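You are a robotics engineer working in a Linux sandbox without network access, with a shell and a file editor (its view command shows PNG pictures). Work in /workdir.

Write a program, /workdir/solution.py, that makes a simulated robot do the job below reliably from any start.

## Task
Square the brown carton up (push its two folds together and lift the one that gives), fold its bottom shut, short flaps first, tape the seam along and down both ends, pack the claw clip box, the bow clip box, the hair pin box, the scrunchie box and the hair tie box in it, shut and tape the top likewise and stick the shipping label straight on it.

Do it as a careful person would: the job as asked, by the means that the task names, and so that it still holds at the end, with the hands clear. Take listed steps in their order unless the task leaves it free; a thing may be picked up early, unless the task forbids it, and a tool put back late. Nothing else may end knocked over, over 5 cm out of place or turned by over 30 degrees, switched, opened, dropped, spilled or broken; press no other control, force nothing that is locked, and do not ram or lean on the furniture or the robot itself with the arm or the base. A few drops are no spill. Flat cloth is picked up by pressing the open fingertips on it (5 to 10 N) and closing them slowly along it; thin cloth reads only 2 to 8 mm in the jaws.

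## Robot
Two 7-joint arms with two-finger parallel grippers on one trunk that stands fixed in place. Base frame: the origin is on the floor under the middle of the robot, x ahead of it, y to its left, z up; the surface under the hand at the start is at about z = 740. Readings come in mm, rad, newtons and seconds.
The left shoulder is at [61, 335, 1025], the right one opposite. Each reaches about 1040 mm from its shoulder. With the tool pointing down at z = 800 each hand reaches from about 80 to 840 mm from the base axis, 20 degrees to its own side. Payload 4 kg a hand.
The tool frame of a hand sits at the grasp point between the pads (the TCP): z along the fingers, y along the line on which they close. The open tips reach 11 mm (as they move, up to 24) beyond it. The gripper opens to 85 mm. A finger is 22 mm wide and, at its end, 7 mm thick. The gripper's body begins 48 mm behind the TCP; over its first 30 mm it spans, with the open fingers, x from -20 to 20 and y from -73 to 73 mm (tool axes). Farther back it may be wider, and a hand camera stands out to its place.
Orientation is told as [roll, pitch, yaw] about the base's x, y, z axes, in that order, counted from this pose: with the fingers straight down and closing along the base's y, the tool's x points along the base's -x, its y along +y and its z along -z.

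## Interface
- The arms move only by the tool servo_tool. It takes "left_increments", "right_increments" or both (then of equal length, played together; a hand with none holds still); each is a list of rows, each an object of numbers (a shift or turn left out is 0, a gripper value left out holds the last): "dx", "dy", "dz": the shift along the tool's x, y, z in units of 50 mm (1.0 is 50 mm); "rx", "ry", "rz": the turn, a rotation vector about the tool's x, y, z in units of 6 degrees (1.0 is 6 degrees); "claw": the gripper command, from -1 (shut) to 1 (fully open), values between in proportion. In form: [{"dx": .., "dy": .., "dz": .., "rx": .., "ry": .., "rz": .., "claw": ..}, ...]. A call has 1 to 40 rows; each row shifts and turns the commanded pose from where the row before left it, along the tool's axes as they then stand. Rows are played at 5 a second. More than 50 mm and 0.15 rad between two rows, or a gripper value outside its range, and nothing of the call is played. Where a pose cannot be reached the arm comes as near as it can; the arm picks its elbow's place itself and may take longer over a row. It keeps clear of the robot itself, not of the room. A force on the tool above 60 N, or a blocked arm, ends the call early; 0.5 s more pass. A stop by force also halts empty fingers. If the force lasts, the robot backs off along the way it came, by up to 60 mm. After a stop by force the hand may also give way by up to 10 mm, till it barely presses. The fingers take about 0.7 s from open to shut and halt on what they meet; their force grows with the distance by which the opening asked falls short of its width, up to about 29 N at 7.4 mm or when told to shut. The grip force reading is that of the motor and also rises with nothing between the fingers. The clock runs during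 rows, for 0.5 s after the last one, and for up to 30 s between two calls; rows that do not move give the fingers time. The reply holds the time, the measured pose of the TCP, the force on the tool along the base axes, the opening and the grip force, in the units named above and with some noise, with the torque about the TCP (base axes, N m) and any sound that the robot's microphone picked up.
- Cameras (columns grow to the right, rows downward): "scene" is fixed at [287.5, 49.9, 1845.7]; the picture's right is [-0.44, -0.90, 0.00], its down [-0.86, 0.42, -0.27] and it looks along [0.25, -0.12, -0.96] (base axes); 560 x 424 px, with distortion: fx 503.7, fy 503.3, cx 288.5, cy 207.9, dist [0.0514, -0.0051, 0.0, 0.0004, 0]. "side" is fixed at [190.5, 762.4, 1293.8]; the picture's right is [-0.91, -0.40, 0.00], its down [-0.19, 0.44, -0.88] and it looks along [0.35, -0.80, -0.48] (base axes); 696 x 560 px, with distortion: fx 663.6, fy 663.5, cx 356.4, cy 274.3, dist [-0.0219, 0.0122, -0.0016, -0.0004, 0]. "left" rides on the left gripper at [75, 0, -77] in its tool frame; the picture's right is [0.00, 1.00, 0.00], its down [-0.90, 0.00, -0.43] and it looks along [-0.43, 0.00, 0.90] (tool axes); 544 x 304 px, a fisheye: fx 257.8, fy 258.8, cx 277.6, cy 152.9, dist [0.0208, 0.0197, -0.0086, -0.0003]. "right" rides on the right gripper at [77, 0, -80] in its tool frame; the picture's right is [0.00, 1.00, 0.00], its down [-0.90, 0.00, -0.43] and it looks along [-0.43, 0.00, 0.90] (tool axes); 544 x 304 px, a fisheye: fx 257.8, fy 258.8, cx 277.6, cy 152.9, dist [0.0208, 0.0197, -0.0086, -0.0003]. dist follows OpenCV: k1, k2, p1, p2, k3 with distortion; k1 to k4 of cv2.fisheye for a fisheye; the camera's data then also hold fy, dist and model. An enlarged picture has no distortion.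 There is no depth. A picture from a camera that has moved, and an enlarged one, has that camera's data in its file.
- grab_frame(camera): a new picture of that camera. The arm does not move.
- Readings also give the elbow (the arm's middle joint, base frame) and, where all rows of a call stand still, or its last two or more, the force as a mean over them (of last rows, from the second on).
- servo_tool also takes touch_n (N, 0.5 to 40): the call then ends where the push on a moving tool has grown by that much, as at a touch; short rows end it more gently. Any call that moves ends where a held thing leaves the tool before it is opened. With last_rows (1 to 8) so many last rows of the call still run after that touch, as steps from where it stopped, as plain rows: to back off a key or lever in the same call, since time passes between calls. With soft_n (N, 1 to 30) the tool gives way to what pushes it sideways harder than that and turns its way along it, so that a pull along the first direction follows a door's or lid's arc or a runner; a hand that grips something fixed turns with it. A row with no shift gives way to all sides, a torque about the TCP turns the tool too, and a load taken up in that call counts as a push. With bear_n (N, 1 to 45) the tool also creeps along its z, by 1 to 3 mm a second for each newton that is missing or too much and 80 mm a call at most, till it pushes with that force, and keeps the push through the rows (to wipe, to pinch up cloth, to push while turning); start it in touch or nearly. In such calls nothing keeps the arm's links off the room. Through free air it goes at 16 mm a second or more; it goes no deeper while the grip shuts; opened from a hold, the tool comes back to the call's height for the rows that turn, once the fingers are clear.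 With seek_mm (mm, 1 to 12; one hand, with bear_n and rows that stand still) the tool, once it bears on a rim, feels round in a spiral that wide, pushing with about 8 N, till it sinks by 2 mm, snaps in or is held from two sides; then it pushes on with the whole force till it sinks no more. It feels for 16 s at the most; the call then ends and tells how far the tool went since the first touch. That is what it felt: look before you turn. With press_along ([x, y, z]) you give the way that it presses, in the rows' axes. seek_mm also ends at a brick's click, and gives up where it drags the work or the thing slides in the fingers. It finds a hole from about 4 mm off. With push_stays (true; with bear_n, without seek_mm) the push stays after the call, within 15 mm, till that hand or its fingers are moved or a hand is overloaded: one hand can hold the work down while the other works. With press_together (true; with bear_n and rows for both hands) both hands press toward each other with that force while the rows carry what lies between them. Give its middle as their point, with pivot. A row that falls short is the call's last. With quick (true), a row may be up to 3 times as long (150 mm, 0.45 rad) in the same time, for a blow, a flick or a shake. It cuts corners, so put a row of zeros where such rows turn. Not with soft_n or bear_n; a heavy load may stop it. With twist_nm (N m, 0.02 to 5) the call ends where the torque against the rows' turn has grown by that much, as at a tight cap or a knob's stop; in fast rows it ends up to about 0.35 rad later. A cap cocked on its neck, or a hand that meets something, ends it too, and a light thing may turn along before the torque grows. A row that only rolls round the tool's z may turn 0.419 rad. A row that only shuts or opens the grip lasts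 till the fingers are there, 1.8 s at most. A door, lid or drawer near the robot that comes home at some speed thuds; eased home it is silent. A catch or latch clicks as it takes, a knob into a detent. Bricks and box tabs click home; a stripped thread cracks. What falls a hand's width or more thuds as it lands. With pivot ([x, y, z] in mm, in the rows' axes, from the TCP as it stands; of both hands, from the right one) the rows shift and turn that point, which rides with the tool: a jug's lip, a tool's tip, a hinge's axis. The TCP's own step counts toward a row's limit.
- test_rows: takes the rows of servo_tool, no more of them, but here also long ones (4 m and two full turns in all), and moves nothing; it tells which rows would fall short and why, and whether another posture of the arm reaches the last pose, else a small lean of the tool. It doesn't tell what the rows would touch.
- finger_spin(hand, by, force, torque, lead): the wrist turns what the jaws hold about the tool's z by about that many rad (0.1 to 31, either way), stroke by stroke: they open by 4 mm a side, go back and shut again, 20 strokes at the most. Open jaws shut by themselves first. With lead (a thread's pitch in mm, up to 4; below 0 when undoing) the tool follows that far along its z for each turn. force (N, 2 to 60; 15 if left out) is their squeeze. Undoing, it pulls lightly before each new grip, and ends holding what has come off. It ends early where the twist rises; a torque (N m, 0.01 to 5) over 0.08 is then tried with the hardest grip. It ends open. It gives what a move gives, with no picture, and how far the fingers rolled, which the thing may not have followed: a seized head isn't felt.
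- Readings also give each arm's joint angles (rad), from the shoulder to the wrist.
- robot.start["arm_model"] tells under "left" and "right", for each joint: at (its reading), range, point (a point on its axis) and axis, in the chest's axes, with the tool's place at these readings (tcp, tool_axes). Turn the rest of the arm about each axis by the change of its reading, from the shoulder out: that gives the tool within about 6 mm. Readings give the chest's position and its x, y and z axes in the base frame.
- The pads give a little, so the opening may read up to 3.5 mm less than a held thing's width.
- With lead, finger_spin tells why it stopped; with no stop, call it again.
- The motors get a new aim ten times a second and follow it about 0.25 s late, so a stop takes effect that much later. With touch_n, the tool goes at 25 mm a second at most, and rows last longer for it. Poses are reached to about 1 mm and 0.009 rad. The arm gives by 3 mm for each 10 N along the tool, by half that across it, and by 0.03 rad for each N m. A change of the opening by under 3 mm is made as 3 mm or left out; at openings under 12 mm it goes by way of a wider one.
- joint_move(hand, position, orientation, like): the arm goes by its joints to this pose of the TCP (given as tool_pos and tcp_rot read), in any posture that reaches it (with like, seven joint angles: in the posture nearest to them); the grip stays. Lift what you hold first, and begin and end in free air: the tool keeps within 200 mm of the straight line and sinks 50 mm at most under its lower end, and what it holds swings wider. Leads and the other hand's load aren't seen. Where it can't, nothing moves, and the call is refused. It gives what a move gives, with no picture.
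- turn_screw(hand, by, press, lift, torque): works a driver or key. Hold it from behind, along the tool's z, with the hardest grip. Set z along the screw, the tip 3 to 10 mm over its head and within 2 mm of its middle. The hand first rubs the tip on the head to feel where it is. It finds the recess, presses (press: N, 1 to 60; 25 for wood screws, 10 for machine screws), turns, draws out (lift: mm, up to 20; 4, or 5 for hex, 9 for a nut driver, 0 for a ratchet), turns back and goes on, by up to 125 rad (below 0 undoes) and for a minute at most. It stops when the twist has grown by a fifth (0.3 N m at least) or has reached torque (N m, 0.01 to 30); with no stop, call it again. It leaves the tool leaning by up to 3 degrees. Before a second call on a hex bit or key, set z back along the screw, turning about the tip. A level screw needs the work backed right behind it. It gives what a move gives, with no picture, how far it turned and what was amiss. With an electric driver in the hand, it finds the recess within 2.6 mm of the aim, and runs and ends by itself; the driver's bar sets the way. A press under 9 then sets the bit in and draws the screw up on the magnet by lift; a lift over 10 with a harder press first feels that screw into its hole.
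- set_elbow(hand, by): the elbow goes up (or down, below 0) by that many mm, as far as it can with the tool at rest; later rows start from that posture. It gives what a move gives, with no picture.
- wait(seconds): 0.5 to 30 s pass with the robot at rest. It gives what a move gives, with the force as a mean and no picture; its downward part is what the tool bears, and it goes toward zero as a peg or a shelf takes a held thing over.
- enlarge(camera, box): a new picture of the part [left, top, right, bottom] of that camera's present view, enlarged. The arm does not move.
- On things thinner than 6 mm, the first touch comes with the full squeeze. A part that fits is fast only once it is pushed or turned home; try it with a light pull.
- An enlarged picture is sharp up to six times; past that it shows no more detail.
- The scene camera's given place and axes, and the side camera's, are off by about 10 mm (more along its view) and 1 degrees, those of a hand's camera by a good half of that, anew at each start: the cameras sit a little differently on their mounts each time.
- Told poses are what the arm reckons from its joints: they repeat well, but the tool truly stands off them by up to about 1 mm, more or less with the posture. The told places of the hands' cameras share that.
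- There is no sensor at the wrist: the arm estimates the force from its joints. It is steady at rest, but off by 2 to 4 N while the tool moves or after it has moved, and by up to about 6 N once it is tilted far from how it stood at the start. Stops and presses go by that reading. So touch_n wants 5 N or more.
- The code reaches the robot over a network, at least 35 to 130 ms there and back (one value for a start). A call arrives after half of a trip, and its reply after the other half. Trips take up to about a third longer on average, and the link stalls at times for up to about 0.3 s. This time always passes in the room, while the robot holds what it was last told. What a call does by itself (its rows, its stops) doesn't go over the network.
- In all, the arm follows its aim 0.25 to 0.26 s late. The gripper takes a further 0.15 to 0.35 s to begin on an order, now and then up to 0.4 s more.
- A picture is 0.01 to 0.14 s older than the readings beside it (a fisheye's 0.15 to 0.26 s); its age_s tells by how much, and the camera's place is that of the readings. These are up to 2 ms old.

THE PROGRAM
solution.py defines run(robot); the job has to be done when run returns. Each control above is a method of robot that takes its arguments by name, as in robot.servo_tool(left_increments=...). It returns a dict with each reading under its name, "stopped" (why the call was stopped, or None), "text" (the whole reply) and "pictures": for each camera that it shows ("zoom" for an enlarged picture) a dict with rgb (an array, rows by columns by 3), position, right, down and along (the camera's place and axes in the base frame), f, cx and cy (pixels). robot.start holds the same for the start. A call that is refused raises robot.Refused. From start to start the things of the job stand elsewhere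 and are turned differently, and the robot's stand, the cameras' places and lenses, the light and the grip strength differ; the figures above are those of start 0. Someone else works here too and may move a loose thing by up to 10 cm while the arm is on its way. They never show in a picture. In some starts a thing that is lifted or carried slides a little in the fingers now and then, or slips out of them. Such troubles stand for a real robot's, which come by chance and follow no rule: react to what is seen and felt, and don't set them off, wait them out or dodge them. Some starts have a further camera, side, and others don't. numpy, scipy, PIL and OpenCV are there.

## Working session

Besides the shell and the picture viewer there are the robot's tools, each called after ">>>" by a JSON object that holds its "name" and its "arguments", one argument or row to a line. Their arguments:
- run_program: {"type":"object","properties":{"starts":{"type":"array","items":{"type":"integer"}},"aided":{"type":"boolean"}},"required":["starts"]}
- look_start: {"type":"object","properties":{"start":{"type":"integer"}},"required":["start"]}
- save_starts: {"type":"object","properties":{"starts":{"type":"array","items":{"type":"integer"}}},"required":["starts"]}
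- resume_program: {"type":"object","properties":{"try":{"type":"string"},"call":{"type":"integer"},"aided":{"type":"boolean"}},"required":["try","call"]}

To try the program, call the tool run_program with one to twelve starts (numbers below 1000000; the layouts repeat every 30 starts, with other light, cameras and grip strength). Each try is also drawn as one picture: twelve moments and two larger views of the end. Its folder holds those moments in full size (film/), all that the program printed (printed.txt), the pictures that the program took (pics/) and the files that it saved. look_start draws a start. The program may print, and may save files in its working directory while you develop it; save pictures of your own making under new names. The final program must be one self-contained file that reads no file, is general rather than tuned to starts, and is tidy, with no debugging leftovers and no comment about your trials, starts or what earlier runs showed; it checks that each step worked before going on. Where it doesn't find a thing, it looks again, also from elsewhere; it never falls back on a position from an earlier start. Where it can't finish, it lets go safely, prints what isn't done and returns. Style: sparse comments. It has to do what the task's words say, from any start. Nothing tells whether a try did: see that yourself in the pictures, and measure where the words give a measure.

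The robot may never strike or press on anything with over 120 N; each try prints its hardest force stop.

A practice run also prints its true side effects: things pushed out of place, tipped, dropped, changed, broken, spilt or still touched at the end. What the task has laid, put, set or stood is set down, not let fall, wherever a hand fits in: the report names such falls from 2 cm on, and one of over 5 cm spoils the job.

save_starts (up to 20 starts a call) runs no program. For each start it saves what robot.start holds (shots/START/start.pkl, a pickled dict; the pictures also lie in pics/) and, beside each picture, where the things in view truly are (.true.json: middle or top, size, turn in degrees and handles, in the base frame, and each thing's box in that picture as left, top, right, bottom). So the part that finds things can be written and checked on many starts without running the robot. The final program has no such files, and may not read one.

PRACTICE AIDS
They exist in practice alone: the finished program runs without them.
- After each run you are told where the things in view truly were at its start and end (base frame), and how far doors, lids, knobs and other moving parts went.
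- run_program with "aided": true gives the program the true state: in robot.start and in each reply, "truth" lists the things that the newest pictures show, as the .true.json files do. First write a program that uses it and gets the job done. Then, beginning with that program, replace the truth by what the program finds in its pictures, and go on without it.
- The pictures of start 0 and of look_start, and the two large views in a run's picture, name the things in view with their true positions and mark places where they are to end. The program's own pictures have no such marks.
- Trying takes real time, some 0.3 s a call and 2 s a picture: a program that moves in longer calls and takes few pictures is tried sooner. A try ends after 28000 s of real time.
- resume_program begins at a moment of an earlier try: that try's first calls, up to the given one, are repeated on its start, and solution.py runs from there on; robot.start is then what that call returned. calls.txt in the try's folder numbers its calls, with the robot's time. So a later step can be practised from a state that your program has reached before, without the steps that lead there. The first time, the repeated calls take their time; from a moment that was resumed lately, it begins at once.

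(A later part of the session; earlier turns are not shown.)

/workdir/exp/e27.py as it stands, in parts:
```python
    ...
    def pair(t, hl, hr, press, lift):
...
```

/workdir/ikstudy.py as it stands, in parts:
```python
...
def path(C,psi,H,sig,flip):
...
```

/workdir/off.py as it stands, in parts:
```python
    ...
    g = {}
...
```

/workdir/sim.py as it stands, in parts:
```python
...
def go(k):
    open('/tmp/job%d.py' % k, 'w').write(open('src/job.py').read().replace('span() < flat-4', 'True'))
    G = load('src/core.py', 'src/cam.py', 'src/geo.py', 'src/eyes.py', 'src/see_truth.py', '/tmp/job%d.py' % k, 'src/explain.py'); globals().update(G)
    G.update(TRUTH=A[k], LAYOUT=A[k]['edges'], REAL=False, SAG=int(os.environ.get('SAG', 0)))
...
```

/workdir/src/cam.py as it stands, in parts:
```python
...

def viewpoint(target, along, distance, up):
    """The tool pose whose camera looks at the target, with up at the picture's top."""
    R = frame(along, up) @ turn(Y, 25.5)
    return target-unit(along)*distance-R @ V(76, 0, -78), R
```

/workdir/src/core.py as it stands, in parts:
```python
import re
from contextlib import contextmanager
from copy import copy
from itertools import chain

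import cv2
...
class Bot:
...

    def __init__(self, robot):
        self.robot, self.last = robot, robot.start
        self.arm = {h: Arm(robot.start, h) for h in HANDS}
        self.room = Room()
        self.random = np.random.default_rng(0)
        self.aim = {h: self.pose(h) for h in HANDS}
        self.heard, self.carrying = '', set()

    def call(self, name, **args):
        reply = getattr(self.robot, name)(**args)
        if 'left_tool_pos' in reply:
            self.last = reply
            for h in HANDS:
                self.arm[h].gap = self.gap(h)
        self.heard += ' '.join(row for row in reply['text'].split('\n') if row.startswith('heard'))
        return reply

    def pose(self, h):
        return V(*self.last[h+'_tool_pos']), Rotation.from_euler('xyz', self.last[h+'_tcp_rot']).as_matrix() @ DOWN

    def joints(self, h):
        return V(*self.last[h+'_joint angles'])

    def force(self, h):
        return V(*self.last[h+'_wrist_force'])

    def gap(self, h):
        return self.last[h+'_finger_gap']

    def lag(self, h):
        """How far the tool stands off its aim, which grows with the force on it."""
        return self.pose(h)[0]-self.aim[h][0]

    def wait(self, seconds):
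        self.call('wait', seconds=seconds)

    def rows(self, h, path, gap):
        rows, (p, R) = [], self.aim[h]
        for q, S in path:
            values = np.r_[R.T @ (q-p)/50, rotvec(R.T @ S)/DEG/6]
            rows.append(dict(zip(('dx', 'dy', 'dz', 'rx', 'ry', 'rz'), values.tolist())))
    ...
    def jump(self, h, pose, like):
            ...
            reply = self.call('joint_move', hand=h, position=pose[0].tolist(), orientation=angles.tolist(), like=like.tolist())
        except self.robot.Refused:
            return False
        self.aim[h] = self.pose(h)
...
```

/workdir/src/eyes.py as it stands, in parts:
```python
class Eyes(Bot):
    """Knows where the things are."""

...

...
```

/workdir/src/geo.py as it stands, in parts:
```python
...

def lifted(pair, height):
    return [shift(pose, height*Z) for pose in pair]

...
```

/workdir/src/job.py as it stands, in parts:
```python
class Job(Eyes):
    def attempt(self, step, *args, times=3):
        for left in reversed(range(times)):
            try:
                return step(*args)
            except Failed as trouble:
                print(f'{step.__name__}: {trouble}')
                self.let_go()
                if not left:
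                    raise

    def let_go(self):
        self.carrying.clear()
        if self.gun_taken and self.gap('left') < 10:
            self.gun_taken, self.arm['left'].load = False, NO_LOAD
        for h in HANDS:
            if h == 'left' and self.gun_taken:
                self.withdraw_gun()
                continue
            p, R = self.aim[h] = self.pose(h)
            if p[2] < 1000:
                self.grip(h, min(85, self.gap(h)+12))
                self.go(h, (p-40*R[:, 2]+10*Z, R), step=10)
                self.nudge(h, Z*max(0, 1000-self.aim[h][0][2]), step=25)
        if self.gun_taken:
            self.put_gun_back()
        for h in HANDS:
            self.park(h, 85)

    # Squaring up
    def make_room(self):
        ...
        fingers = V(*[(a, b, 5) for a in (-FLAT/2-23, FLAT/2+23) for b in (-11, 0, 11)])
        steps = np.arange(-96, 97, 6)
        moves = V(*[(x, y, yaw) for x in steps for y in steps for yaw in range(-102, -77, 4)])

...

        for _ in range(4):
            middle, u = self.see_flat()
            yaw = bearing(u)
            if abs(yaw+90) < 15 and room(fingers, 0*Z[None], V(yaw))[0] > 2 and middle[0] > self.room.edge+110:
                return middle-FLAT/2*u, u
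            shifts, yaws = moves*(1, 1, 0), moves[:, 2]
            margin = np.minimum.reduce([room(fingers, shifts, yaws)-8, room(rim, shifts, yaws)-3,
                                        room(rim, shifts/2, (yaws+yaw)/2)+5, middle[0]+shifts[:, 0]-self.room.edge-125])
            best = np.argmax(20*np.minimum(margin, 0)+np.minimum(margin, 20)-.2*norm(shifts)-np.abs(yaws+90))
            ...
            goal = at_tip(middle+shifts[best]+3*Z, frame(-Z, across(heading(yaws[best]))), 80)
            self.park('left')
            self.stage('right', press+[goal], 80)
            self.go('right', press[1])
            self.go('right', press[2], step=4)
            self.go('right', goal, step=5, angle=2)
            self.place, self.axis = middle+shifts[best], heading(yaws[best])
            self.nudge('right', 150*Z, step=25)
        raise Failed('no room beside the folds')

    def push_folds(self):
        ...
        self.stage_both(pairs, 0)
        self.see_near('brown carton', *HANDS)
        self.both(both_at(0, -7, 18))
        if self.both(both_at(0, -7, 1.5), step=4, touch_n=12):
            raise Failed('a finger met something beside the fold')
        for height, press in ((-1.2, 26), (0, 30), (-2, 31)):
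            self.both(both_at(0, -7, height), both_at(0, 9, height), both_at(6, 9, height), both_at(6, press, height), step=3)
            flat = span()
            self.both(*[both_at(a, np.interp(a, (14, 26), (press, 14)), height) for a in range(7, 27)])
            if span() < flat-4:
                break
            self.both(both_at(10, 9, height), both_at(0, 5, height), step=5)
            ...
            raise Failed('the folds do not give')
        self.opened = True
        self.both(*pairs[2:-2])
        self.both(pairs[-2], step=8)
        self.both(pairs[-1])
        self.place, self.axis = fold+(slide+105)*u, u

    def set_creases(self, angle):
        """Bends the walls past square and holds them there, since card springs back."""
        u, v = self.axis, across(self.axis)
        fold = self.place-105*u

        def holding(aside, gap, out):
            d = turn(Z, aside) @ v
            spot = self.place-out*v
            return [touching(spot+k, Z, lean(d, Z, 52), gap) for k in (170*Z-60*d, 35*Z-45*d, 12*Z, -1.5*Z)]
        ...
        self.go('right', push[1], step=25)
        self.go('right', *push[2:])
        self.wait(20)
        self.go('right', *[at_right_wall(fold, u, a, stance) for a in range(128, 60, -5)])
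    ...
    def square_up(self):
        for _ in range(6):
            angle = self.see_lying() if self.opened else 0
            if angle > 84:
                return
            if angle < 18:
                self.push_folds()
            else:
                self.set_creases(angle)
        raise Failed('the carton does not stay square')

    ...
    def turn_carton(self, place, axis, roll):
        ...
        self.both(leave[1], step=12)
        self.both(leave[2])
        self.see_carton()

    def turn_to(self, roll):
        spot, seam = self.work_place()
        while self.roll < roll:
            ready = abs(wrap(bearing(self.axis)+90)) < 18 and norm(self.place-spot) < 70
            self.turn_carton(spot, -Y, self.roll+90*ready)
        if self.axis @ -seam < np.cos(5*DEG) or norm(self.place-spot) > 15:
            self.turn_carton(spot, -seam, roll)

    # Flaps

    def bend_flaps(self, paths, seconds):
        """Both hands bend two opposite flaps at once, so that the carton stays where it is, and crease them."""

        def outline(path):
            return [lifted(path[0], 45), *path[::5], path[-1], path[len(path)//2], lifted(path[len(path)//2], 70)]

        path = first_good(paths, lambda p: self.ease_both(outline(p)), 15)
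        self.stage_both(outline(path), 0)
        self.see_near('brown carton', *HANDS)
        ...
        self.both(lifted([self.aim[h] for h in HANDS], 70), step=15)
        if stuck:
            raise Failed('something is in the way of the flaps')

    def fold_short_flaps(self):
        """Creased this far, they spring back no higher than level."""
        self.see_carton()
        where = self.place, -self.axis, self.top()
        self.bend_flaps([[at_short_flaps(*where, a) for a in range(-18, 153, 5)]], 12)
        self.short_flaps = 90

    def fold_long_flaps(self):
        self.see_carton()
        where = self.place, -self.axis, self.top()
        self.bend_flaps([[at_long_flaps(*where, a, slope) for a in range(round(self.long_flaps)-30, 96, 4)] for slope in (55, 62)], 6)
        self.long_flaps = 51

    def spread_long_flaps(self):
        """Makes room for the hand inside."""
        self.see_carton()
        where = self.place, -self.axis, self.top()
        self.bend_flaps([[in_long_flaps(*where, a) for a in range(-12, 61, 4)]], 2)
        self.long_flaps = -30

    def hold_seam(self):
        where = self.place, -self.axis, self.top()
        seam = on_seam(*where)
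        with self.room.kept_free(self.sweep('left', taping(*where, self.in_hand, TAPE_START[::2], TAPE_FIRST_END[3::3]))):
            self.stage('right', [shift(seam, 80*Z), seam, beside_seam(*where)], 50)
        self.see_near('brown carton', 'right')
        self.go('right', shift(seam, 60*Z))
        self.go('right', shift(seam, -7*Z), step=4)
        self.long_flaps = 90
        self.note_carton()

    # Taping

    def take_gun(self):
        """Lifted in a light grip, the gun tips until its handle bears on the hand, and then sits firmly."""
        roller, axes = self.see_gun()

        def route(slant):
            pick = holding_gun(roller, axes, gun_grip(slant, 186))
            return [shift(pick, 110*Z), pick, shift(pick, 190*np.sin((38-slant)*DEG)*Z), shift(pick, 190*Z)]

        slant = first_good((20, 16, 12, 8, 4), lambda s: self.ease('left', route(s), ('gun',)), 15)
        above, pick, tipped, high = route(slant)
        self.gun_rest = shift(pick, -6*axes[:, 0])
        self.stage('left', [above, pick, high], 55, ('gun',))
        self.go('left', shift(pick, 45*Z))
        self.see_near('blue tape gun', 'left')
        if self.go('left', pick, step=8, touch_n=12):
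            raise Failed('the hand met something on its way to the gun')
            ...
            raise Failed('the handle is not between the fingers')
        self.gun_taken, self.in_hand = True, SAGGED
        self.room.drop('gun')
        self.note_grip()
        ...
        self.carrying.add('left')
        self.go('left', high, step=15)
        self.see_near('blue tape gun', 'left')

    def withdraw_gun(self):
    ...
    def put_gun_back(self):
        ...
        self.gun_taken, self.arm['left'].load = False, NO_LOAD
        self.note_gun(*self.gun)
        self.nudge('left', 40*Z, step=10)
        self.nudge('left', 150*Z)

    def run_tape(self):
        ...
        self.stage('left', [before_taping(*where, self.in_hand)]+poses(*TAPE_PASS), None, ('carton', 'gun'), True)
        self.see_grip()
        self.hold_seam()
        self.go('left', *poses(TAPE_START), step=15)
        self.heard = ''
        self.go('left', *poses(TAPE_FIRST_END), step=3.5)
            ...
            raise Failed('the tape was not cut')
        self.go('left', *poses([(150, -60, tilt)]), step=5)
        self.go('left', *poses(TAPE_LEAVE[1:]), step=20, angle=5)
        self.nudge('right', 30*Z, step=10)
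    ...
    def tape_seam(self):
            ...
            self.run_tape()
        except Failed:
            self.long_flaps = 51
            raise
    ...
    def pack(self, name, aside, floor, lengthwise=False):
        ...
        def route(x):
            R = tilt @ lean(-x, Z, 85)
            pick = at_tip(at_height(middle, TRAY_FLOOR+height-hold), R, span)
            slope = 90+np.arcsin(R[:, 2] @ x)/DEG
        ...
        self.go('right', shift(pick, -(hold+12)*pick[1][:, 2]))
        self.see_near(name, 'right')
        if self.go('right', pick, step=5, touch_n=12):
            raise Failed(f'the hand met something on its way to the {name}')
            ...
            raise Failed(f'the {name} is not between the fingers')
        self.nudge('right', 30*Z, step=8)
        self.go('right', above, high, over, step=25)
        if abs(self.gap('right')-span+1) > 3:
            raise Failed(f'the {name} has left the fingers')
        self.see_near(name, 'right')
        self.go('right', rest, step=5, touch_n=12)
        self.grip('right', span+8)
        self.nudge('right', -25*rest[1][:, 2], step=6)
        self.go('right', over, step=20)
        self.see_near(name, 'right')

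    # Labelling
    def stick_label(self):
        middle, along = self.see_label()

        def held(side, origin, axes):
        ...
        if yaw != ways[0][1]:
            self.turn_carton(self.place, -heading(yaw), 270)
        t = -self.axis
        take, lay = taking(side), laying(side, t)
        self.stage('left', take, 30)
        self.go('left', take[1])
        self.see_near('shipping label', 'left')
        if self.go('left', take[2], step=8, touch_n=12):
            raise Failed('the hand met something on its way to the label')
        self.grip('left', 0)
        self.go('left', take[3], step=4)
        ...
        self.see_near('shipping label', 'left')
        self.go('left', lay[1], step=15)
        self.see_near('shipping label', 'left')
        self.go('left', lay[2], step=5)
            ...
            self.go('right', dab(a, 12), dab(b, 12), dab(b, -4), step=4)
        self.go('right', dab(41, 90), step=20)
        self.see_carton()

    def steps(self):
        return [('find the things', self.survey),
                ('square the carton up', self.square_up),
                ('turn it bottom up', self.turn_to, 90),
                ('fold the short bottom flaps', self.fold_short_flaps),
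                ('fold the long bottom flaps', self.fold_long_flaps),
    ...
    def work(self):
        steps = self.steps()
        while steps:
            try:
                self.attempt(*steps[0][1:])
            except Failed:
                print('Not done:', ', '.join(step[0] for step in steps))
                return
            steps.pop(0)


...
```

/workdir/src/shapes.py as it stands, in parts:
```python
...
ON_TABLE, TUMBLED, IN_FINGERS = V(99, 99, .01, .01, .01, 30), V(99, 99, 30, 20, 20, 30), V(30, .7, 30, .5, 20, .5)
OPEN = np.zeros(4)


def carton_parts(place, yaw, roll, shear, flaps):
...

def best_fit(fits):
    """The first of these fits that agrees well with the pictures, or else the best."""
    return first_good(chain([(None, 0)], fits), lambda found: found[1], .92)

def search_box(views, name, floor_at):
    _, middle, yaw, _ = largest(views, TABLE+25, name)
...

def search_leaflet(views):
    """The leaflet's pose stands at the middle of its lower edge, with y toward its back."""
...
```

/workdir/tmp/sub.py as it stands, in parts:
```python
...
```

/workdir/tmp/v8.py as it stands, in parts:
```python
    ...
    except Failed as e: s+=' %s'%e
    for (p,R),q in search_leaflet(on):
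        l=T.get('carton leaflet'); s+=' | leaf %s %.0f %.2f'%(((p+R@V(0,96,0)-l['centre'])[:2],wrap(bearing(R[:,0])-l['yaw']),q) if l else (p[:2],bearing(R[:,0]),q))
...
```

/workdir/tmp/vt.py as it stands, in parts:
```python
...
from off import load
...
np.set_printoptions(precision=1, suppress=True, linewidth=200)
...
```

View /workdir/tmp/m.png

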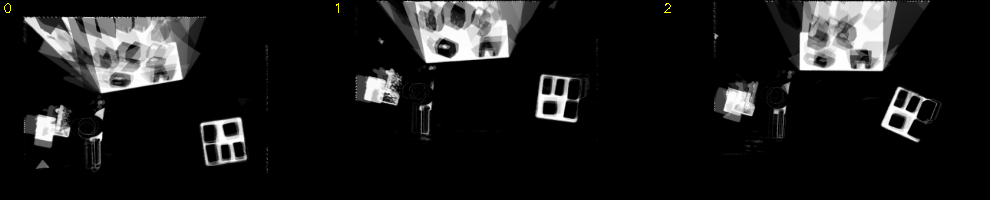

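```bash
cd /workdir && cat > tmp/e.py <<'E'
from sub import sub
s=open('src/shapes.py').read()
a=s.index('def search_leaflet')
s=s[:a]+'''def find_leaflet(views):
    """The leaflet's pose stands at the middle of its lower edge, with y toward its back."""
    parts = [[cuboid((420, 2, 318)) @ turn(X, -33).T+V(0, 87, 133), block((-210, 210), (0, 190), (0, 2))]]
    labels = cv2.connectedComponents(np.uint8(chart(views, TABLE, 'grey') > .6))[1]
    paper = MAP[labels == 1+np.bincount(labels.ravel(), minlength=2)[1:].argmax()]
    left, right = [paper[np.argmin(paper @ V(1, slope, 0))] for slope in (-.35, .35)]
    return fit_body(views, [(('grey',), ('wood',))], parts, (at_height((left+right)/2, TABLE), turn(Z, bearing(right-left))))


def stands_out(view, spots, aside):
    """How much the colour at each spot differs from that on both sides of it."""

    def colour(steps):
        around = spots[:, None]+np.outer(steps, aside)
        return np.stack([view.sample(image, around).mean(1) for image in (view.tint.real, view.tint.imag, view.light)], 1)

    middle = colour(np.arange(-8, 9, 2))
    return np.minimum(*[norm(middle-colour(side*np.arange(42, 59, 2))) for side in (1, -1)])
'''
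open('src/shapes.py','w').write(s)
s=open('tmp/v8.py').read().replace("in search_leaflet(on):","in [find_leaflet(on)]:"); open('tmp/v8.py','w').write(s)
E
python3 tmp/e.py; python3 tmp/v8.py | sed 's/edge.*| leaf/leaf/; s/lab.*//' | tr '\n' ';'; cat > tmp/v11.py <<'E'
from vt import *
np.set_printoptions(precision=2)
for run in RUNS:
    D=data(run); C=cal(run); s=''
    for i,d in enumerate(D):
        me=d['me']; x=carton_truth(d) if d['tag'] in('see_tape','see_carton') else None
        if x is None: continue
        v=view(d,C); t=heading(x[2]); g=across(t); top=TOP_UPSIDE_DOWN if me['roll']==90 else TOP_UPRIGHT; c=at_height(x,top)
        if d['tag']=='see_tape':
            n=t*np.sign((v.place-c)@t); s+=' end %s/%.2f'%(stands_out(v,c+n*107-np.outer((20,30,40),Z),g),stands_out(v,c+n*107-np.outer([80],Z),g)[0])
        elif x[6]>75 and i+1<len(D) and D[i+1]['tag']=='see_tape': s+='\n  top %.2f'%stands_out(v,c+np.outer(np.arange(-90,91,30),t),g).min()
    print(run,s)
    for i,d in enumerate(D):
        T=d['truth']
        if d['tag']=='see_near' and D[i-1]['tag'] in('see_box','see_label'):
            n=min([*BOXES,'shipping label'],key=lambda n:norm(V(*T[n]['centre'])-d['pose'][0])); b=T[n]; v=view(d,C)
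            f=(lambda o:fit_box([v],n,(V(*b['centre'])+o,turn(Z,b['yaw'])))) if n in BOXES else (lambda o:fit_label([v],(V(*b['centre'])+o,turn(Z,b['yaw']+90))))
            (p,R),q=f(0*X); print('    near',n[:6],(p-b['centre'])[:2].round(),'%.2f'%q,['%.0f/%.2f'%(norm(r[0][0]-b['centre']-o),r[1]) for o in (25*X,60*Y,-90*X) for r in [f(o)]],end='')
        if d['tag']=='see_carton' and d['hand']=='right' and D[i-1]['tag']=='see_near' and D[i-2]['tag']=='see_near' and D[i-3]['tag']=='see_near':
            b=T[n]; (p,R),q=fit_box([view(d,C)],n,(V(*b['centre']),turn(Z,b['yaw']))); print('  packed',(p-b['centre'])[:2].round(),'%.2f'%q)
    if run.endswith(('t0','41')):
        d=D[-1]; b=d['truth']['shipping label']
        if d['tag']=='see_carton': (p,R),q=fit_label([view(d,C)],(V(*b['centre']),turn(Z,b['yaw']+90))); print('label',p-b['centre'],wrap(bearing(R[:,0])-b['yaw']-90),q)
E
python3 tmp/v11.py | grep -v -E '^0.{10} $'
```

```text
start0 leaf [ 3.  -1.3] -1 0.98 ;start61 leaf [ 1.2 -1.3] 0 0.96 ;start62 leaf [-0.1 -0.5] -0 0.93 ;start64 leaf [3.9 0.4] 1 0.98 ;start67 leaf [2.2 2.5] 0 0.97 ;start31 leaf [1.2 0.5] 1 0.95 ;start32 leaf [1.  0.7] -0 0.94 ;start33 leaf [ 1.8 -1.4] 0 0.97 ;start38 leaf [2.5 0. ] 0 0.97 ;start41 leaf [830.9 117.7] -86 0.98 ;start45 leaf [ 0.5 -2.4] 0 0.96 ;start51 leaf [1.1 2. ] 0 0.97 ;start58 leaf [1.6 3.3] -0 0.95 ;055_start0 
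  top 0.54 end [0.45 0.47 0.51]/0.03 end [0.58 0.57 0.59]/0.01
  top 0.48 end [0.46 0.39 0.42]/0.36 end [0.5  0.44 0.47]/0.43
  top 0.45 end [0.5  0.47 0.47]/0.04 end [0.82 0.79 0.8 ]/0.02
  top 0.50 end [0.49 0.42 0.45]/0.03 end [0.55 0.56 0.56]/0.03
    near claw c [3. 1.] 0.95 ['22/0.96', '59/0.96', '90/0.92']  packed [2. 0.] 0.97
    near bow cl [3. 1.] 0.93 ['22/0.92', '59/0.93', '74/0.93']  packed [ 2. -1.] 0.95
    near hair p [-0. -2.] 0.93 ['25/0.93', '62/0.92', '79/0.88']  packed [0. 0.] 0.98
    near scrunc [3. 1.] 0.98 ['22/0.98', '59/0.98', '79/0.92']  packed [0. 0.] 0.95
    near hair t [3. 1.] 0.98 ['22/0.98', '60/0.98', '82/0.91']059_start38 
  top 0.53 end [0.78 0.73 0.75]/0.06 end [0.58 0.6  0.58]/0.03
  top 0.57 end [0.61 0.57 0.58]/0.51 end [0.7  0.64 0.65]/0.54
    near claw c [ 2. -1.] 0.98 ['23/0.98', '85/0.86', '92/0.98']  packed [-0.  1.] 0.97
    near bow cl [ 2. -1.] 0.98 ['23/0.98', '45/0.56', '92/0.98']  packed [0. 1.] 0.97
    near hair p [-1. -2.] 0.96 ['26/0.96', '62/0.96', '56/0.71']  packed [-1.  1.] 0.98
    near scrunc [ 1. -1.] 0.98 ['24/0.98', '61/0.98', '91/0.98']  packed [0. 0.] 0.95
    near hair t [-2.  0.] 0.98 ['27/0.98', '89/0.97', '28/0.62']    near shippi [-13.  23.] 0.44 ['41/0.42', '48/0.40', '82/0.51']label [ 0.31  0.24 -0.  ] -0.08809877002394728 0.97275203
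  top 0.42 end [0.67 0.66 0.62]/0.03 end [0.61 0.58 0.57]/0.02
    near claw c [-0.  4.] 0.98 ['26/0.98', '56/0.98', '75/0.65']  packed [-1.  2.] 0.97
    near bow cl [0. 4.] 0.98 ['25/0.98', '56/0.98', '63/0.65']  packed [-1.  1.] 0.95
    near hair p [-3.  2.] 0.97 ['28/0.97', '58/0.97', '34/0.60']  packed [-1.  2.] 0.98
    near scrunc [0. 4.] 0.98 ['25/0.98', '56/0.98', '19/0.61']  packed [-6. -2.] 0.86
    near hair t [1. 5.] 0.98 ['25/0.98', '55/0.98', '16/0.60']059_start58 
  top 0.56 end [0.5  0.43 0.44]/0.02 end [0.57 0.58 0.55]/0.03
```

```bash
cd /workdir && tail -42 runs/059_start41/calls.txt | cut -c1-170 | head -14; grep -i -E "label" runs/059_start41/log.txt | cut -c1-250; python3 tmp/show.py 059_start41 "[96,97,98,99,100]" 3 360
```

```text
622 1191.2 s grab_frame
623 1196.0 s joint_move
624 1197.2 s servo_tool
625 1198.6 s servo_tool
626 1199.7 s wait
627 1199.7 s grab_frame
628 1203.4 s servo_tool
629 1205.8 s servo_tool
630 1210.0 s servo_tool
631 1212.1 s servo_tool
632 1222.9 s joint_move
633 1223.7 s servo_tool
634 1224.7 s wait
635 1224.8 s grab_frame
#16 stick the label on t=1188
light label 35 43.99999999999999 17 56
stick_label t=1282 l[-2,1,-3] r[1,0,0] bbf=90 btf=90 bw=91 ftf=90 ltf=92 lw=89 rtf=93 rw=89 | c[576,-50,788] y-136 t90
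```

View /workdir/tmp/m.png

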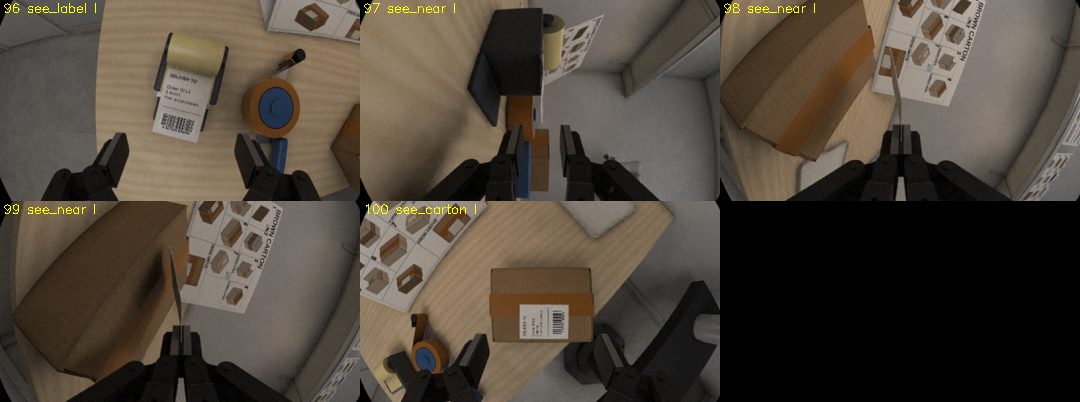

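```bash
cd /workdir && cp -r src /tmp/src_ctx8 && cat > src/see.py <<'E'


class Eyes(Bot):
    """Knows where the things are."""

    def __init__(self, robot):
        super().__init__(robot)
        self.mount, self.views = {}, []
        self.place, self.axis, self.roll, self.shear, self.flaps = None, -Y, 0, 2., OPEN
        self.seen_roll, self.in_hand = 0, SAGGED
        self.gun = self.label = self.tray = None
        self.boxes = {}

    def top(self):
        return TOP_UPSIDE_DOWN if self.roll == 90 else TOP_UPRIGHT

    def view(self, h):
        self.wait(.5)
        view = View(self.call('grab_frame', camera=h)['pictures'][h], self.pose(h), self.gap(h))
        if h in self.mount:
            view.settle(*self.mount[h])
        return view

    def look(self, h, target, along, distance, ups):
        other = HANDS[h == 'left']
        if norm((self.aim[other][0]-target)[:2]) < 330:
            self.park(other)
        self.stage(h, self.choose(h, [[viewpoint(target, along, distance, up)] for up in ups], ()), 85, ())
        return self.view(h)

    def find(self, name, h, search, target, distance, ups, along=-Z, middle=lambda found: found[0]):
        """Looks again, from elsewhere, until the thing is plainly seen near the picture's middle."""
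        self.views = []
        for k in range(5):
            self.views = [self.look(h, target, along, distance, ups[k:]+ups[:k])]+self.views[:2]
            found, agree = search(self.views)
            if agree > .6:
                off, target = norm((middle(found)-target)[:2]), at_height(middle(found), target[2])
                if agree > GOOD and off < 60:
                    return found
            else:
                distance = 420
            along = .35*heading(100+140*k)-Z
        raise Failed(f'the {name} is not plainly seen')

    def confirm(self, name, place, fitted):
        found, agree = fitted
        if agree < .7 or norm((found[0]-place)[:2]) > 11:
            raise Failed(f'the {name} is not where it was')

    # The first look round

    def calibrate(self, h):
        side = 1 if h == 'left' else -1

        def look(target, tilt, distance, up):
            target = at_height(target+self.random.normal(0, 15, 3), TABLE)
            return self.look(h, target, tilt-Z, distance, [heading(side*(up+d)) for d in (0, 30, -30)])

        def settle(error, margin):
            self.mount[h] = error, wood_tint(views)
            for view in views:
                view.settle(*self.mount[h], margin)

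        self.mount.pop(h, None)
        views = [look(V(x, side*y, 0), ahead*X, 430, up) for x, y, ahead, up in ((470, 240, 0, 90), (480, 280, 0, 0), (640, 140, .4, -20))]
        settle(np.zeros(6), 25)
        carton = largest(views, TABLE, 'card')[1]
        views += [look(carton, tilt, distance, up) for tilt, distance, up in ((0*X, 260, 0), (-.2*side*Y, 310, -80), (.3*X, 420, -125))]
        settle(np.zeros(6), 25)
        x, agree = fit_mount(views)
        if agree < .9:
            raise Failed(f'the {h} camera does not show the flat carton plainly')
        settle(x[3:], 3)
        self.place, self.axis = at_height(x, TABLE), heading(x[2])
        return views

    def survey(self):
        middles, radii = self.arm['right'].balls(self.joints('right')[None])
        self.room.wall = min(self.room.wall, (middles[0, :, 1]-radii).min()-25)
        self.room.put('things', V(560, 0, 0), 0, (700, 1500, 110))
        self.room.put('leaflet', V(880, 0, 0), 0, (400, 900, 265))
        self.park('right', 85)
        views = self.calibrate('left')
        self.park('left')
        views += self.calibrate('right')
        near, far = table_corners(views)
        on_table = [view.within(near, far) for view in views]
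        found = {'leaflet': find_leaflet(on_table), 'label': best_fit(search_label(views)), 'gun': best_fit(search_gun(views))}
        for name, (_, agree) in found.items():
            if agree < .75:
                raise Failed(f'the {name} is not plainly seen')
        self.boxes = {name: largest(views, TABLE+30, name)[1] for name in BOXES}
        self.tray = find_tray(on_table)
        self.room.edge, self.room.wall = near[:2]
        self.room.drop('things')
        self.room.put('tray', *self.tray, (218, 212, 38))
        self.note_leaflet(*found['leaflet'][0])
        self.note_label(*found['label'][0])
        self.note_gun(*found['gun'][0])

    def note_leaflet(self, edge, axes):
        R = axes @ turn(X, -33)
        self.room.boxes['leaflet'] = edge+axes @ V(0, 87, 133)+60*R[:, 1], R, V(212, 60, 160)

    # The carton

    def note_carton(self):
        points = np.concatenate(carton_parts(0*Z, 0, self.roll, self.shear, self.flaps))-TABLE*Z
        low, high = points.min(0), points.max(0)
        middle = self.place+frame(Z, self.axis) @ (low+high)/2
        self.room.put('carton', middle, bearing(self.axis), (*(high-low)[:2], high[2]))

    def see_carton(self, h='left'):
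        def search(views):
            return best_fit(search_carton(views, self.place, self.axis, (self.roll, self.seen_roll), self.shear, self.flaps), .86)

        self.note_carton()
        u, v = self.axis, across(self.axis)
        if self.roll % 180:
            way = at_height(self.place, self.top()), 320, [v, -u, u, -v]
        elif self.shear < 15:
            way = self.place-30*v, 400, [v, -v, u, -u]
        else:
            way = self.place+50*Z, 380, [-v, u, -u, v], .55*v-Z
        self.place, self.axis, self.roll, self.shear, self.flaps = self.find('carton', h, search, *way)
        self.seen_roll = self.roll
        self.note_carton()

    def confirm_carton(self, *hands):
        views = [self.view(h) for h in hands]
        self.confirm('carton', self.place, fit_carton(views, self.place, self.axis, self.roll, self.shear, self.flaps))

    def seam_is_taped(self):
        self.see_carton()
        t, g, middle = -self.axis, across(self.axis), at_height(self.place, self.top())
        shows = [np.quantile(stands_out(self.views[0], middle+np.outer(range(-90, 91, 15), t), g), .2)]
        for h, n in (('left', t), ('right', -t)):
            end = middle+LONG/2*n
            view = self.look(h, end-20*Z, -.83*n-Z, 220, [n, across(n), -across(n)])
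            shows.append(stands_out(view, end-np.outer((20, 30), Z), g).min())
        return min(shows) > .17 and self.flaps[2:].min() > 75

    # The gun

    def note_gun(self, roller, axes):
        self.gun = roller, axes
        for part, middle, half in (('handle', V(-222, 30, 0), V(75, 13, 17)), ('roll', V(-104, 57, 0), V(52, 52, 29)),
                                   ('roller', V(-25, 10, 0), V(39, 24, 29))):
            self.room.boxes['gun '+part] = roller+axes @ middle, axes, half

    def note_grip(self):
        self.arm['left'].load = gun_balls(self.in_hand)

    def see_gun(self):
        def middle(pose):
            return pose[0]+pose[1] @ V(-150, 30, 0)

        self.note_gun(*self.find('tape gun', 'left', lambda views: best_fit(search_gun(views)),
                                 at_height(middle(self.gun), GUN_AXIS), 300, [-Y, Y, X], middle=middle))
        return self.gun

    def see_grip(self):
        view = self.view('left')
        p, R = view.pose
        axes = R @ self.in_hand[1].T
        (roller, axes), agree = fit_gun([view], (p-axes @ self.in_hand[0], axes), IN_FINGERS, axes, 'white')
        if agree < GOOD:
            raise Failed('the gun does not sit in the hand as it should')
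        place = (p-roller) @ axes
        self.in_hand = gun_grip(np.arcsin(axes[:, 0] @ R[:, 2])/DEG, -place[0], place[2])
        self.note_grip()

    # The boxes and the label

    def floor_at(self, spot):
        middle, yaw = self.tray
        return TRAY_FLOOR if np.abs((spot-middle) @ turn(Z, yaw))[:2].max() < 100 else TABLE

    def see_box(self, name):
        pose = self.find(name, 'right', lambda views: best_fit(search_box(views, name, self.floor_at)),
                         at_height(self.boxes[name], TABLE+25), 250, [X, Y, -Y, -X])
        self.boxes[name] = pose[0]
        return pose

    def is_packed(self, name):
        self.see_carton('right')
        found = patches(chart(self.views[:1], TABLE+50, name) > .5)
        spots = [np.abs((middle-self.place) @ frame(Z, self.axis)) for area, middle, *_ in found if area > 700]
        return any(a < LONG/2 and b < SHORT/2 for a, b, _ in spots)

    def note_label(self, middle, axes):
        self.label = middle, axes
        self.room.put('feeder', middle+60*axes[:, 0], bearing(axes[:, 0]), (110, 100, 106))

    def see_label(self):
        self.note_label(*self.find('label', 'left', lambda views: best_fit(search_label(views), .88), self.label[0], 240, [X, -Y, Y]))
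        return self.label
E
cat > tmp/e.py <<'E'
from sub import sub
s=open('src/shapes.py').read()
a=s.index('def best_fit'); b=s.index('def search_box')
s=s[:a]+'''def best_fit(fits, enough=.92):
    """The first of these fits that agrees well with the pictures, or else the best."""
    best = None, 0
    with suppress(Failed):
        for found in fits:
            best = max(best, found, key=lambda pair: pair[1])
            if best[1] > enough:
                break
    return best


'''+s[b:]
s=s.replace("OPEN = np.zeros(4)\n","OPEN = np.zeros(4)\nGOOD = .82\n")
open('src/shapes.py','w').write(s)
sub('src/core.py',("from contextlib import contextmanager\n","from contextlib import contextmanager, suppress\n"),("from itertools import chain\n",""))
sub('src/geo.py',("def lifted(","""def viewpoint(target, along, distance, up):
    \"\"\"The tool pose whose camera looks at the target, with up at the picture's top.\"\"\"
    R = frame(along, up) @ turn(Y, 25.5)
    return target-unit(along)*distance-R @ V(76, 0, -78), R


def lifted("""))
c=open('src/cam.py').read(); open('src/cam.py','w').write(c[:c.index('def viewpoint')])
sub('src/job.py',
('''    def attempt(self, step, *args, times=3):
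        for left in reversed(range(times)):
            try:
                return step(*args)
            except Failed as trouble:
                print(f'{step.__name__}: {trouble}')
                self.let_go()
                if not left:
                    raise

    def let_go(self):
        self.carrying.clear()
        if self.gun_taken and self.gap('left') < 10:
            self.gun_taken, self.arm['left'].load = False, NO_LOAD
        for h in HANDS:
            if h == 'left' and self.gun_taken:
                self.withdraw_gun()
                continue
            p, R = self.aim[h] = self.pose(h)
            if p[2] < 1000:
                self.grip(h, min(85, self.gap(h)+12))
                self.go(h, (p-40*R[:, 2]+10*Z, R), step=10)
                self.nudge(h, Z*max(0, 1000-self.aim[h][0][2]), step=25)
        if self.gun_taken:
            self.put_gun_back()
        for h in HANDS:
            self.park(h, 85)
''','''    def __init__(self, robot):
        super().__init__(robot)
        self.spot = self.seam = self.gun_home = self.gun_rest = self.way_back = None
        self.gun_taken = self.tape_laid = False

    def attempt(self, step, *args, times=5):
        for _ in range(times):
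            try:
                step(*args)
                return True
            except Exception as trouble:
                print(f'{step.__name__}: {trouble}')
            for _ in range(3):
                with suppress(Failed):
                    self.let_go()
                    break
        return False

    def let_go(self):
        """Sets down what the hands hold and takes them clear."""
        self.carrying.clear()
        self.wait(1)
        if self.gun_taken and self.gap('left') < 10:
            self.gun_taken, self.arm['left'].load = False, NO_LOAD
        if self.way_back:
            self.put_box_back()
        for h in HANDS:
            if h == 'left' and self.gun_taken:
                self.withdraw_gun()
                continue
            p, R = self.aim[h] = self.pose(h)
            if p[2] < 950:
                self.grip(h, min(85, self.gap(h)+12))
                self.go(h, (p-40*R[:, 2]+10*Z, R), step=10)
                self.nudge(h, Z*max(0, 980-self.aim[h][0][2]), step=25)
        if self.gun_taken:
            self.park('right')
            self.put_gun_back()
        for h in HANDS:
            self.park(h, 85)
'''),
('''        for _ in range(4):
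            middle, u = self.see_flat()
            yaw = bearing(u)
            if abs(yaw+90) < 15 and room(fingers, 0*Z[None], V(yaw))[0] > 2 and middle[0] > self.room.edge+110:
                return middle-FLAT/2*u, u
            shifts, yaws = moves*(1, 1, 0), moves[:, 2]
            margin = np.minimum.reduce([room(fingers, shifts, yaws)-8, room(rim, shifts, yaws)-3,
''','''        def room_at_folds(shifts, yaws):
            hands = [self.room.distance(placed(B[:, :3], middle+shifts, yaws), ('table', 'carton'))-B[:, 3] for B in balls]
            return np.minimum(room(fingers, shifts, yaws), np.max([free.min(1) for free in hands], 0))

        for _ in range(4):
            middle, u = self.place, self.axis
            yaw = bearing(u)
            if abs(yaw+90) < 15 and room_at_folds(0*Z[None], V(yaw))[0] > 2 and middle[0] > self.room.edge+110:
                return middle-FLAT/2*u, u
            shifts, yaws = moves*(1, 1, 0), moves[:, 2]
            margin = np.minimum.reduce([room_at_folds(shifts, yaws)-8, room(rim, shifts, yaws)-3,
'''),
('''        steps = np.arange(-96, 97, 6)
''','''        balls = [balls_at(at_folds(-FLAT/2*X, X, (side, 0), 0, -7), Arm.HAND)[0] for side in (1, -1)]
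        steps = np.arange(-96, 97, 6)
'''),
('''            self.go('right', press[1])
''','''            self.confirm_carton('right')
            self.go('right', press[1])
'''),
('''            self.nudge('right', 150*Z, step=25)
        raise''','''            self.nudge('right', 150*Z, step=25)
            self.see_carton()
        raise'''),
('''        self.see_near('brown carton', *HANDS)
        self.both(both_at(0, -7, 18))
''','''        self.confirm_carton(*HANDS)
        self.both(both_at(0, -7, 18))
'''),
('''        self.opened = True
        self.both(*pairs[2:-2])
        self.both(pairs[-2], step=8)
        self.both(pairs[-1])
        self.place, self.axis = fold+(slide+105)*u, u

    def set_creases(self, angle):
        """Bends the walls past square and holds them there, since card springs back."""
        u, v = self.axis, across(self.axis)
        fold = self.place-105*u
''','''        self.place, self.shear = fold+(slide+165)*u, 38
        self.both(*pairs[2:-2])
        self.both(pairs[-2], step=8)
        self.both(pairs[-1])

    def set_creases(self):
        """Bends the walls past square and holds them there, since card springs back."""
        u, v, angle = self.axis, across(self.axis), self.shear
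        fold = self.place-(105+75*np.cos(angle*DEG))*u
'''),
("spot = self.place-out*v","spot = fold+105*u-out*v"),
('''        self.go('right', *push[2:])
''','''        self.place, self.shear = fold+108*u, 88
        self.go('right', *push[2:])
'''),
('''            angle = self.see_lying() if self.opened else 0
            if angle > 84:
                return
            if angle < 18:
                self.push_folds()
            else:
                self.set_creases(angle)
''','''            self.see_carton()
            if self.shear > 84:
                return
            if self.shear < 18:
                self.push_folds()
            else:
                self.set_creases()
'''),
('''        self.see_near('brown carton', *HANDS)
        self.both(come[1])
        self.both(come[2], step=10)
        self.both(carry[0], step=3)
        self.both(*carry[1:-1], step=12)
        self.both(carry[-1], step=3)
        if roll != self.roll:
            self.long_flaps = self.short_flaps = 0
        self.place, self.axis, self.roll = end
''','''        self.confirm_carton(*HANDS)
        self.both(come[1])
        self.both(come[2], step=10)
        self.both(carry[0], step=3)
        if roll != self.roll:
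            self.flaps = OPEN
        self.place, self.axis, self.roll = end
        self.both(*carry[1:-1], step=12)
        self.both(carry[-1], step=3)
'''),
('''        self.both(leave[2])
        self.see_carton()

    def turn_to(self, roll):
        spot, seam = self.work_place()
        while self.roll < roll:
            ready = abs(wrap(bearing(self.axis)+90)) < 18 and norm(self.place-spot) < 70
            self.turn_carton(spot, -Y, self.roll+90*ready)
        if self.axis @ -seam < np.cos(5*DEG) or norm(self.place-spot) > 15:
            self.turn_carton(spot, -seam, roll)
''','''        self.both(leave[2])

    def turn_to(self, roll):
        self.spot, self.seam = self.work_place()
        for _ in range(7):
            self.see_carton()
            if self.roll >= roll:
                return
            ready = abs(wrap(bearing(self.axis)+90)) < 18 and norm(self.place-self.spot) < 70
            self.turn_carton(self.spot, -Y, self.roll+90*ready)
        raise Failed('the carton does not turn over')

    def line_up(self):
        """Looks at the carton and sets it right if it is off its place."""
        for _ in range(3):
            self.see_carton()
            if abs(wrap(bearing(-self.axis)-bearing(self.seam))) < 6 and norm(self.place-self.spot) < 22:
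                return
            self.turn_carton(self.spot, -self.seam, self.roll)
        raise Failed('the carton does not stay in its place')
'''),
('''        self.see_near('brown carton', *HANDS)
        self.both(path[0], step=12)''','''        self.confirm_carton(*HANDS)
        self.both(path[0], step=12)'''))
s=open('src/job.py').read()
a=s.index("        if stuck:\n            raise Failed('something is in the way"); b=s.index("    def hold_seam")
s=s[:a]+'''
    def fold_short_flaps(self):
        """Creased this far, they spring back no higher than level."""
        self.line_up()
        if self.flaps[2:].max() > 12:
            self.spread_long_flaps()
        where = self.place, -self.axis, self.top()
        self.bend_flaps([[at_short_flaps(*where, a) for a in range(-18, 153, 5)]], 12)
        self.flaps = np.r_[90, 90, self.flaps[2:]]
        self.see_carton()
        if self.flaps[:2].min() < 60:
            raise Failed('a short flap does not stay folded')

    def fold_long_flaps(self):
        self.line_up()
        where, start = (self.place, -self.axis, self.top()), round(self.flaps[2:].min())
        self.bend_flaps([[at_long_flaps(*where, a, slope) for a in range(start-30, 96, 4)] for slope in (55, 62)], 6)
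        self.flaps = V(90, 90, 50, 50)
        self.see_carton()
        if self.flaps[2:].min() < 38:
            raise Failed('a long flap does not stay folded')

    def spread_long_flaps(self):
        self.line_up()
        where, start = (self.place, -self.axis, self.top()), round(self.flaps[2:].max())
        self.bend_flaps([[in_long_flaps(*where, a) for a in range(-12-max(start, 0), 61, 4)]], 2)
        self.flaps = np.r_[self.flaps[:2], -30, -30]
        self.see_carton()
        if self.flaps[2:].max() > -15:
            raise Failed('a long flap does not stay open')

'''+s[b:]
open('src/job.py','w').write(s)
sub('src/job.py',
('''        self.see_near('brown carton', 'right')
        self.go('right', shift(seam, 60*Z))
        self.go('right', shift(seam, -7*Z), step=4)
        self.long_flaps = 90
''','''        self.confirm_carton('right')
        self.go('right', shift(seam, 60*Z))
        self.go('right', shift(seam, -7*Z), step=4)
        self.flaps = OPEN+90
'''),
('''        roller, axes = self.see_gun()

        def route(slant):
            pick = holding_gun(roller, axes, gun_grip(slant, 186))
            return [shift(pick, 110*Z), pick, shift(pick, 190*np.sin((38-slant)*DEG)*Z), shift(pick, 190*Z)]

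        slant = first_good((20, 16, 12, 8, 4), lambda s: self.ease('left', route(s), ('gun',)), 15)
        above, pick, tipped, high = route(slant)
        self.gun_rest = shift(pick, -6*axes[:, 0])
        self.stage('left', [above, pick, high], 55, ('gun',))
        self.go('left', shift(pick, 45*Z))
        self.see_near('blue tape gun', 'left')
''','''        gun = self.see_gun()

        def route(slant):
            pick = holding_gun(*gun, gun_grip(slant, 183.5))
            return [shift(pick, 110*Z), pick, shift(pick, 190*np.sin((38-slant)*DEG)*Z), shift(pick, 190*Z)]

        slant = first_good((20, 16, 12, 8, 4), lambda s: self.ease('left', route(s), ('gun',)), 15)
        above, pick, tipped, high = route(slant)
        self.stage('left', [above, pick, high], 55, ('gun',))
        self.go('left', shift(pick, 45*Z))
        self.confirm('tape gun', gun[0], fit_gun([self.view('left')], gun))
'''),
('''        self.gun_taken, self.in_hand = True, SAGGED
''','''        if self.gun_home is None:
            self.gun_home, self.gun_rest = gun, shift(pick, -6*gun[1][:, 0])
        self.gun_taken, self.in_hand = True, SAGGED
'''),
('''        self.go('left', high, step=15)
        self.see_near('blue tape gun', 'left')
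''','''        self.go('left', high, step=15)
'''),
('''        self.note_gun(*self.gun)
        self.nudge('left', 40*Z, step=10)
        self.nudge('left', 150*Z)
''','''        self.note_gun(*self.gun_home)
        self.nudge('left', 40*Z, step=10)
        self.nudge('left', 150*Z)

    def return_gun(self):
        if not self.gun_taken:
            self.take_gun()
        self.park('right')
        self.put_gun_back()
        (roller, axes), (home, home_axes) = self.see_gun(), self.gun_home
        if norm(roller-home) > 30 or norm(rotvec(axes.T @ home_axes)) > 10*DEG:
            raise Failed('the gun does not lie where it lay')
        self.gun_home = None
'''),
('''        self.see_grip()
        self.hold_seam()
''','''        self.hold_seam()
        self.see_grip()
'''),
('''        self.go('left', *poses([(150, -60, tilt)]), step=5)
''','''        self.tape_laid = True
        self.go('left', *poses([(150, -60, tilt)]), step=5)
'''),
('''        self.see_carton()
        self.park('right')
        try:
            self.take_gun()
            self.run_tape()
        except Failed:
            self.long_flaps = 51
            raise
        self.park('right')
        self.put_gun_back()
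        self.see_carton()
        self.see_tape()
''','''        if not self.tape_laid:
            self.line_up()
            self.park('right')
            self.take_gun()
            self.run_tape()
        if self.gun_home is not None:
            self.return_gun()
        taped, self.tape_laid = self.seam_is_taped(), False
        if not taped:
            raise Failed('the tape does not run along the seam and down both ends')
'''),
('''        self.park('left')
        self.see_carton('right')
        middle, along = self.see_box(name)
''','''        self.park('left')
        if self.is_packed(name):
            return
        if norm(self.place-self.spot) > 30:
            self.line_up()
            self.park('left')
        box = self.see_box(name)
        middle, along = box[0], level(box[1][:, 0])
'''),
("pick = at_tip(at_height(middle, TRAY_FLOOR+height-hold), R, span)","pick = at_tip(middle+(height/2-hold)*Z, R, span)"),
('''        self.see_near(name, 'right')
        if self.go('right', pick,''','''        self.confirm(name, middle, fit_box([self.view('right')], name, box))
        if self.go('right', pick,'''),
('''        self.nudge('right', 30*Z, step=8)
        self.go('right', above, high, over, step=25)
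        if abs(self.gap('right')-span+1) > 3:
            raise Failed(f'the {name} has left the fingers')
        self.see_near(name, 'right')
        self.go('right', rest, step=5, touch_n=12)
        self.grip('right', span+8)
        self.nudge('right', -25*rest[1][:, 2], step=6)
        self.go('right', over, step=20)
        self.see_near(name, 'right')
''','''        self.way_back = name, span, [high, above, pick]
        self.carrying.add('right')
        self.nudge('right', 30*Z, step=8)
        self.go('right', above, high, over, step=25)
        self.confirm_carton('right')
        self.go('right', rest, step=5, touch_n=12)
        self.carrying.clear()
        self.way_back = None
        self.grip('right', span+8)
        self.nudge('right', -25*rest[1][:, 2], step=6)
        self.go('right', over, step=20)
        if not self.is_packed(name):
            raise Failed(f'the {name} is not in the carton')

    def put_box_back(self):
        (name, span, (high, above, pick)), self.way_back = self.way_back, None
        here = self.aim['right'] = self.pose('right')
        if self.gap('right') < span-3.5:
            self.boxes[name] = here[0]
            return
        if norm((here[0]-pick[0])[:2]) > 40:
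            self.go('right', (at_height(here[0], high[0][2]), here[1]), high, above, step=25)
        self.go('right', pick, step=5, touch_n=12)
'''),
('''        middle, along = self.see_label()
''','''        self.see_carton()
        label = middle, (along, _, _) = self.see_label()
'''.replace("label = middle, (along, _, _) = self.see_label()","label = self.see_label()\n        middle, along = label[0], label[1][:, 0]")),
('''            self.turn_carton(self.place, -heading(yaw), 270)
''','''            self.turn_carton(self.place, -heading(yaw), 270)
            self.see_carton()
'''),
('''        self.go('left', take[1])
        self.see_near('shipping label', 'left')
''','''        self.confirm('label', middle, fit_label([self.view('left')], label))
        self.go('left', take[1])
'''),
('''        self.see_near('shipping label', 'left')
        self.go('left', lay[1], step=15)
        self.see_near('shipping label', 'left')
''','''        self.go('left', lay[1], step=15)
'''),
('''        self.go('right', dab(41, 90), step=20)
        self.see_carton()
''','''        self.go('right', dab(41, 90), step=20)
        self.see_carton()
        (_, axes), agree = fit_label(self.views, (goal(t), frame(Z, t)))
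        if agree < .7:
            raise Failed('the label is not on the carton')
        if abs(axes[:, 1] @ self.axis) > np.sin(5*DEG):
            print('The label sits askew.')
'''),
('''        while steps:
            try:
                self.attempt(*steps[0][1:])
            except Failed:
                print('Not done:', ', '.join(step[0] for step in steps))
                return
            steps.pop(0)
''','''        while steps and self.attempt(*steps[0][1:]):
            steps.pop(0)
        if steps:
            print('Not done:', ', '.join(step[0] for step in steps))
'''))
sub('src/core.py',("""        reply = getattr(self.robot, name)(**args)
""","""        try:
            reply = getattr(self.robot, name)(**args)
        except self.robot.Refused as reason:
            raise Failed(str(reason))
"""),("""        except self.robot.Refused:
            return False""","""        except Failed:
            return False"""))
E
python3 tmp/e.py && cat off.py src/explain.py
```

```text
import pickle, json, sys, types
def load(*files):
    g = {}
    exec(''.join(open(f).read() for f in files), g); return g
class Fake:
    class Refused(Exception): pass
    def __init__(s, k): s.start = pickle.load(open(f'/workdir/shots/{k}/start.pkl', 'rb'))
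def truth(k):
    import glob
    T = {}
    for f in sorted(glob.glob(f'/workdir/shots/{k}/pics/*.true.json')):
        for t in json.load(open(f))['things']: T[t['name']] = t
    return T

def explain(b, h, route, touch=('carton',), alone=False):
    Q, m = b.postures(h, route, touch, alone); q = Q[m.argmax()][None]; arm = b.arm[h]; worst = (1e9,)
    P = dense({h: route[0]}, {h: route}, 50, 10)[h]
    for k, pose in enumerate(P):
        q, miss = arm.solve(q, pose, 3); j = np.minimum(q-arm.low, arm.high-q)[0]*250; B, r = arm.balls(q); B = B[0]
        c = [(j.min(), 'j%d' % (j.argmin()+1)), (100-miss[0]*2e4, 'miss')]
        for n in list(b.room.boxes)+['table', 'wall']:
            rm = Room(); rm.boxes = {n: b.room.boxes[n]} if n in b.room.boxes else {}; rm.wall = b.room.wall if n == 'wall' else -1e4
            d = rm.distance(B, () if n == 'table' else ('table',))-r; d[7] = 1e3; d[8:] += 15
            if n == 'table' or n.split()[0] in touch: d[8:] = 1e3
            if n.split()[0] in touch: d[5:] = 1e3
            c.append((d.min(), '%s/ball%d' % (n, d.argmin())))
        if len(b.room.balls): c.append((min((norm(B[:7]-x[:3])-x[3]-r[:7]).min() for x in b.room.balls), 'space/ball%d' % np.min([norm(B[:7]-x[:3])-x[3]-r[:7] for x in b.room.balls], 0).argmin()))
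        c.append((b.clearance(h, q, touch, alone)[0]+.1, 'self'))
        w = min(c)
        if w[0] < worst[0]-.1 and worst[0] > -15: worst = (w[0], w[1], '%d/%d' % (k, len(P)))
    return '[%.0f %s @%s]' % worst
```

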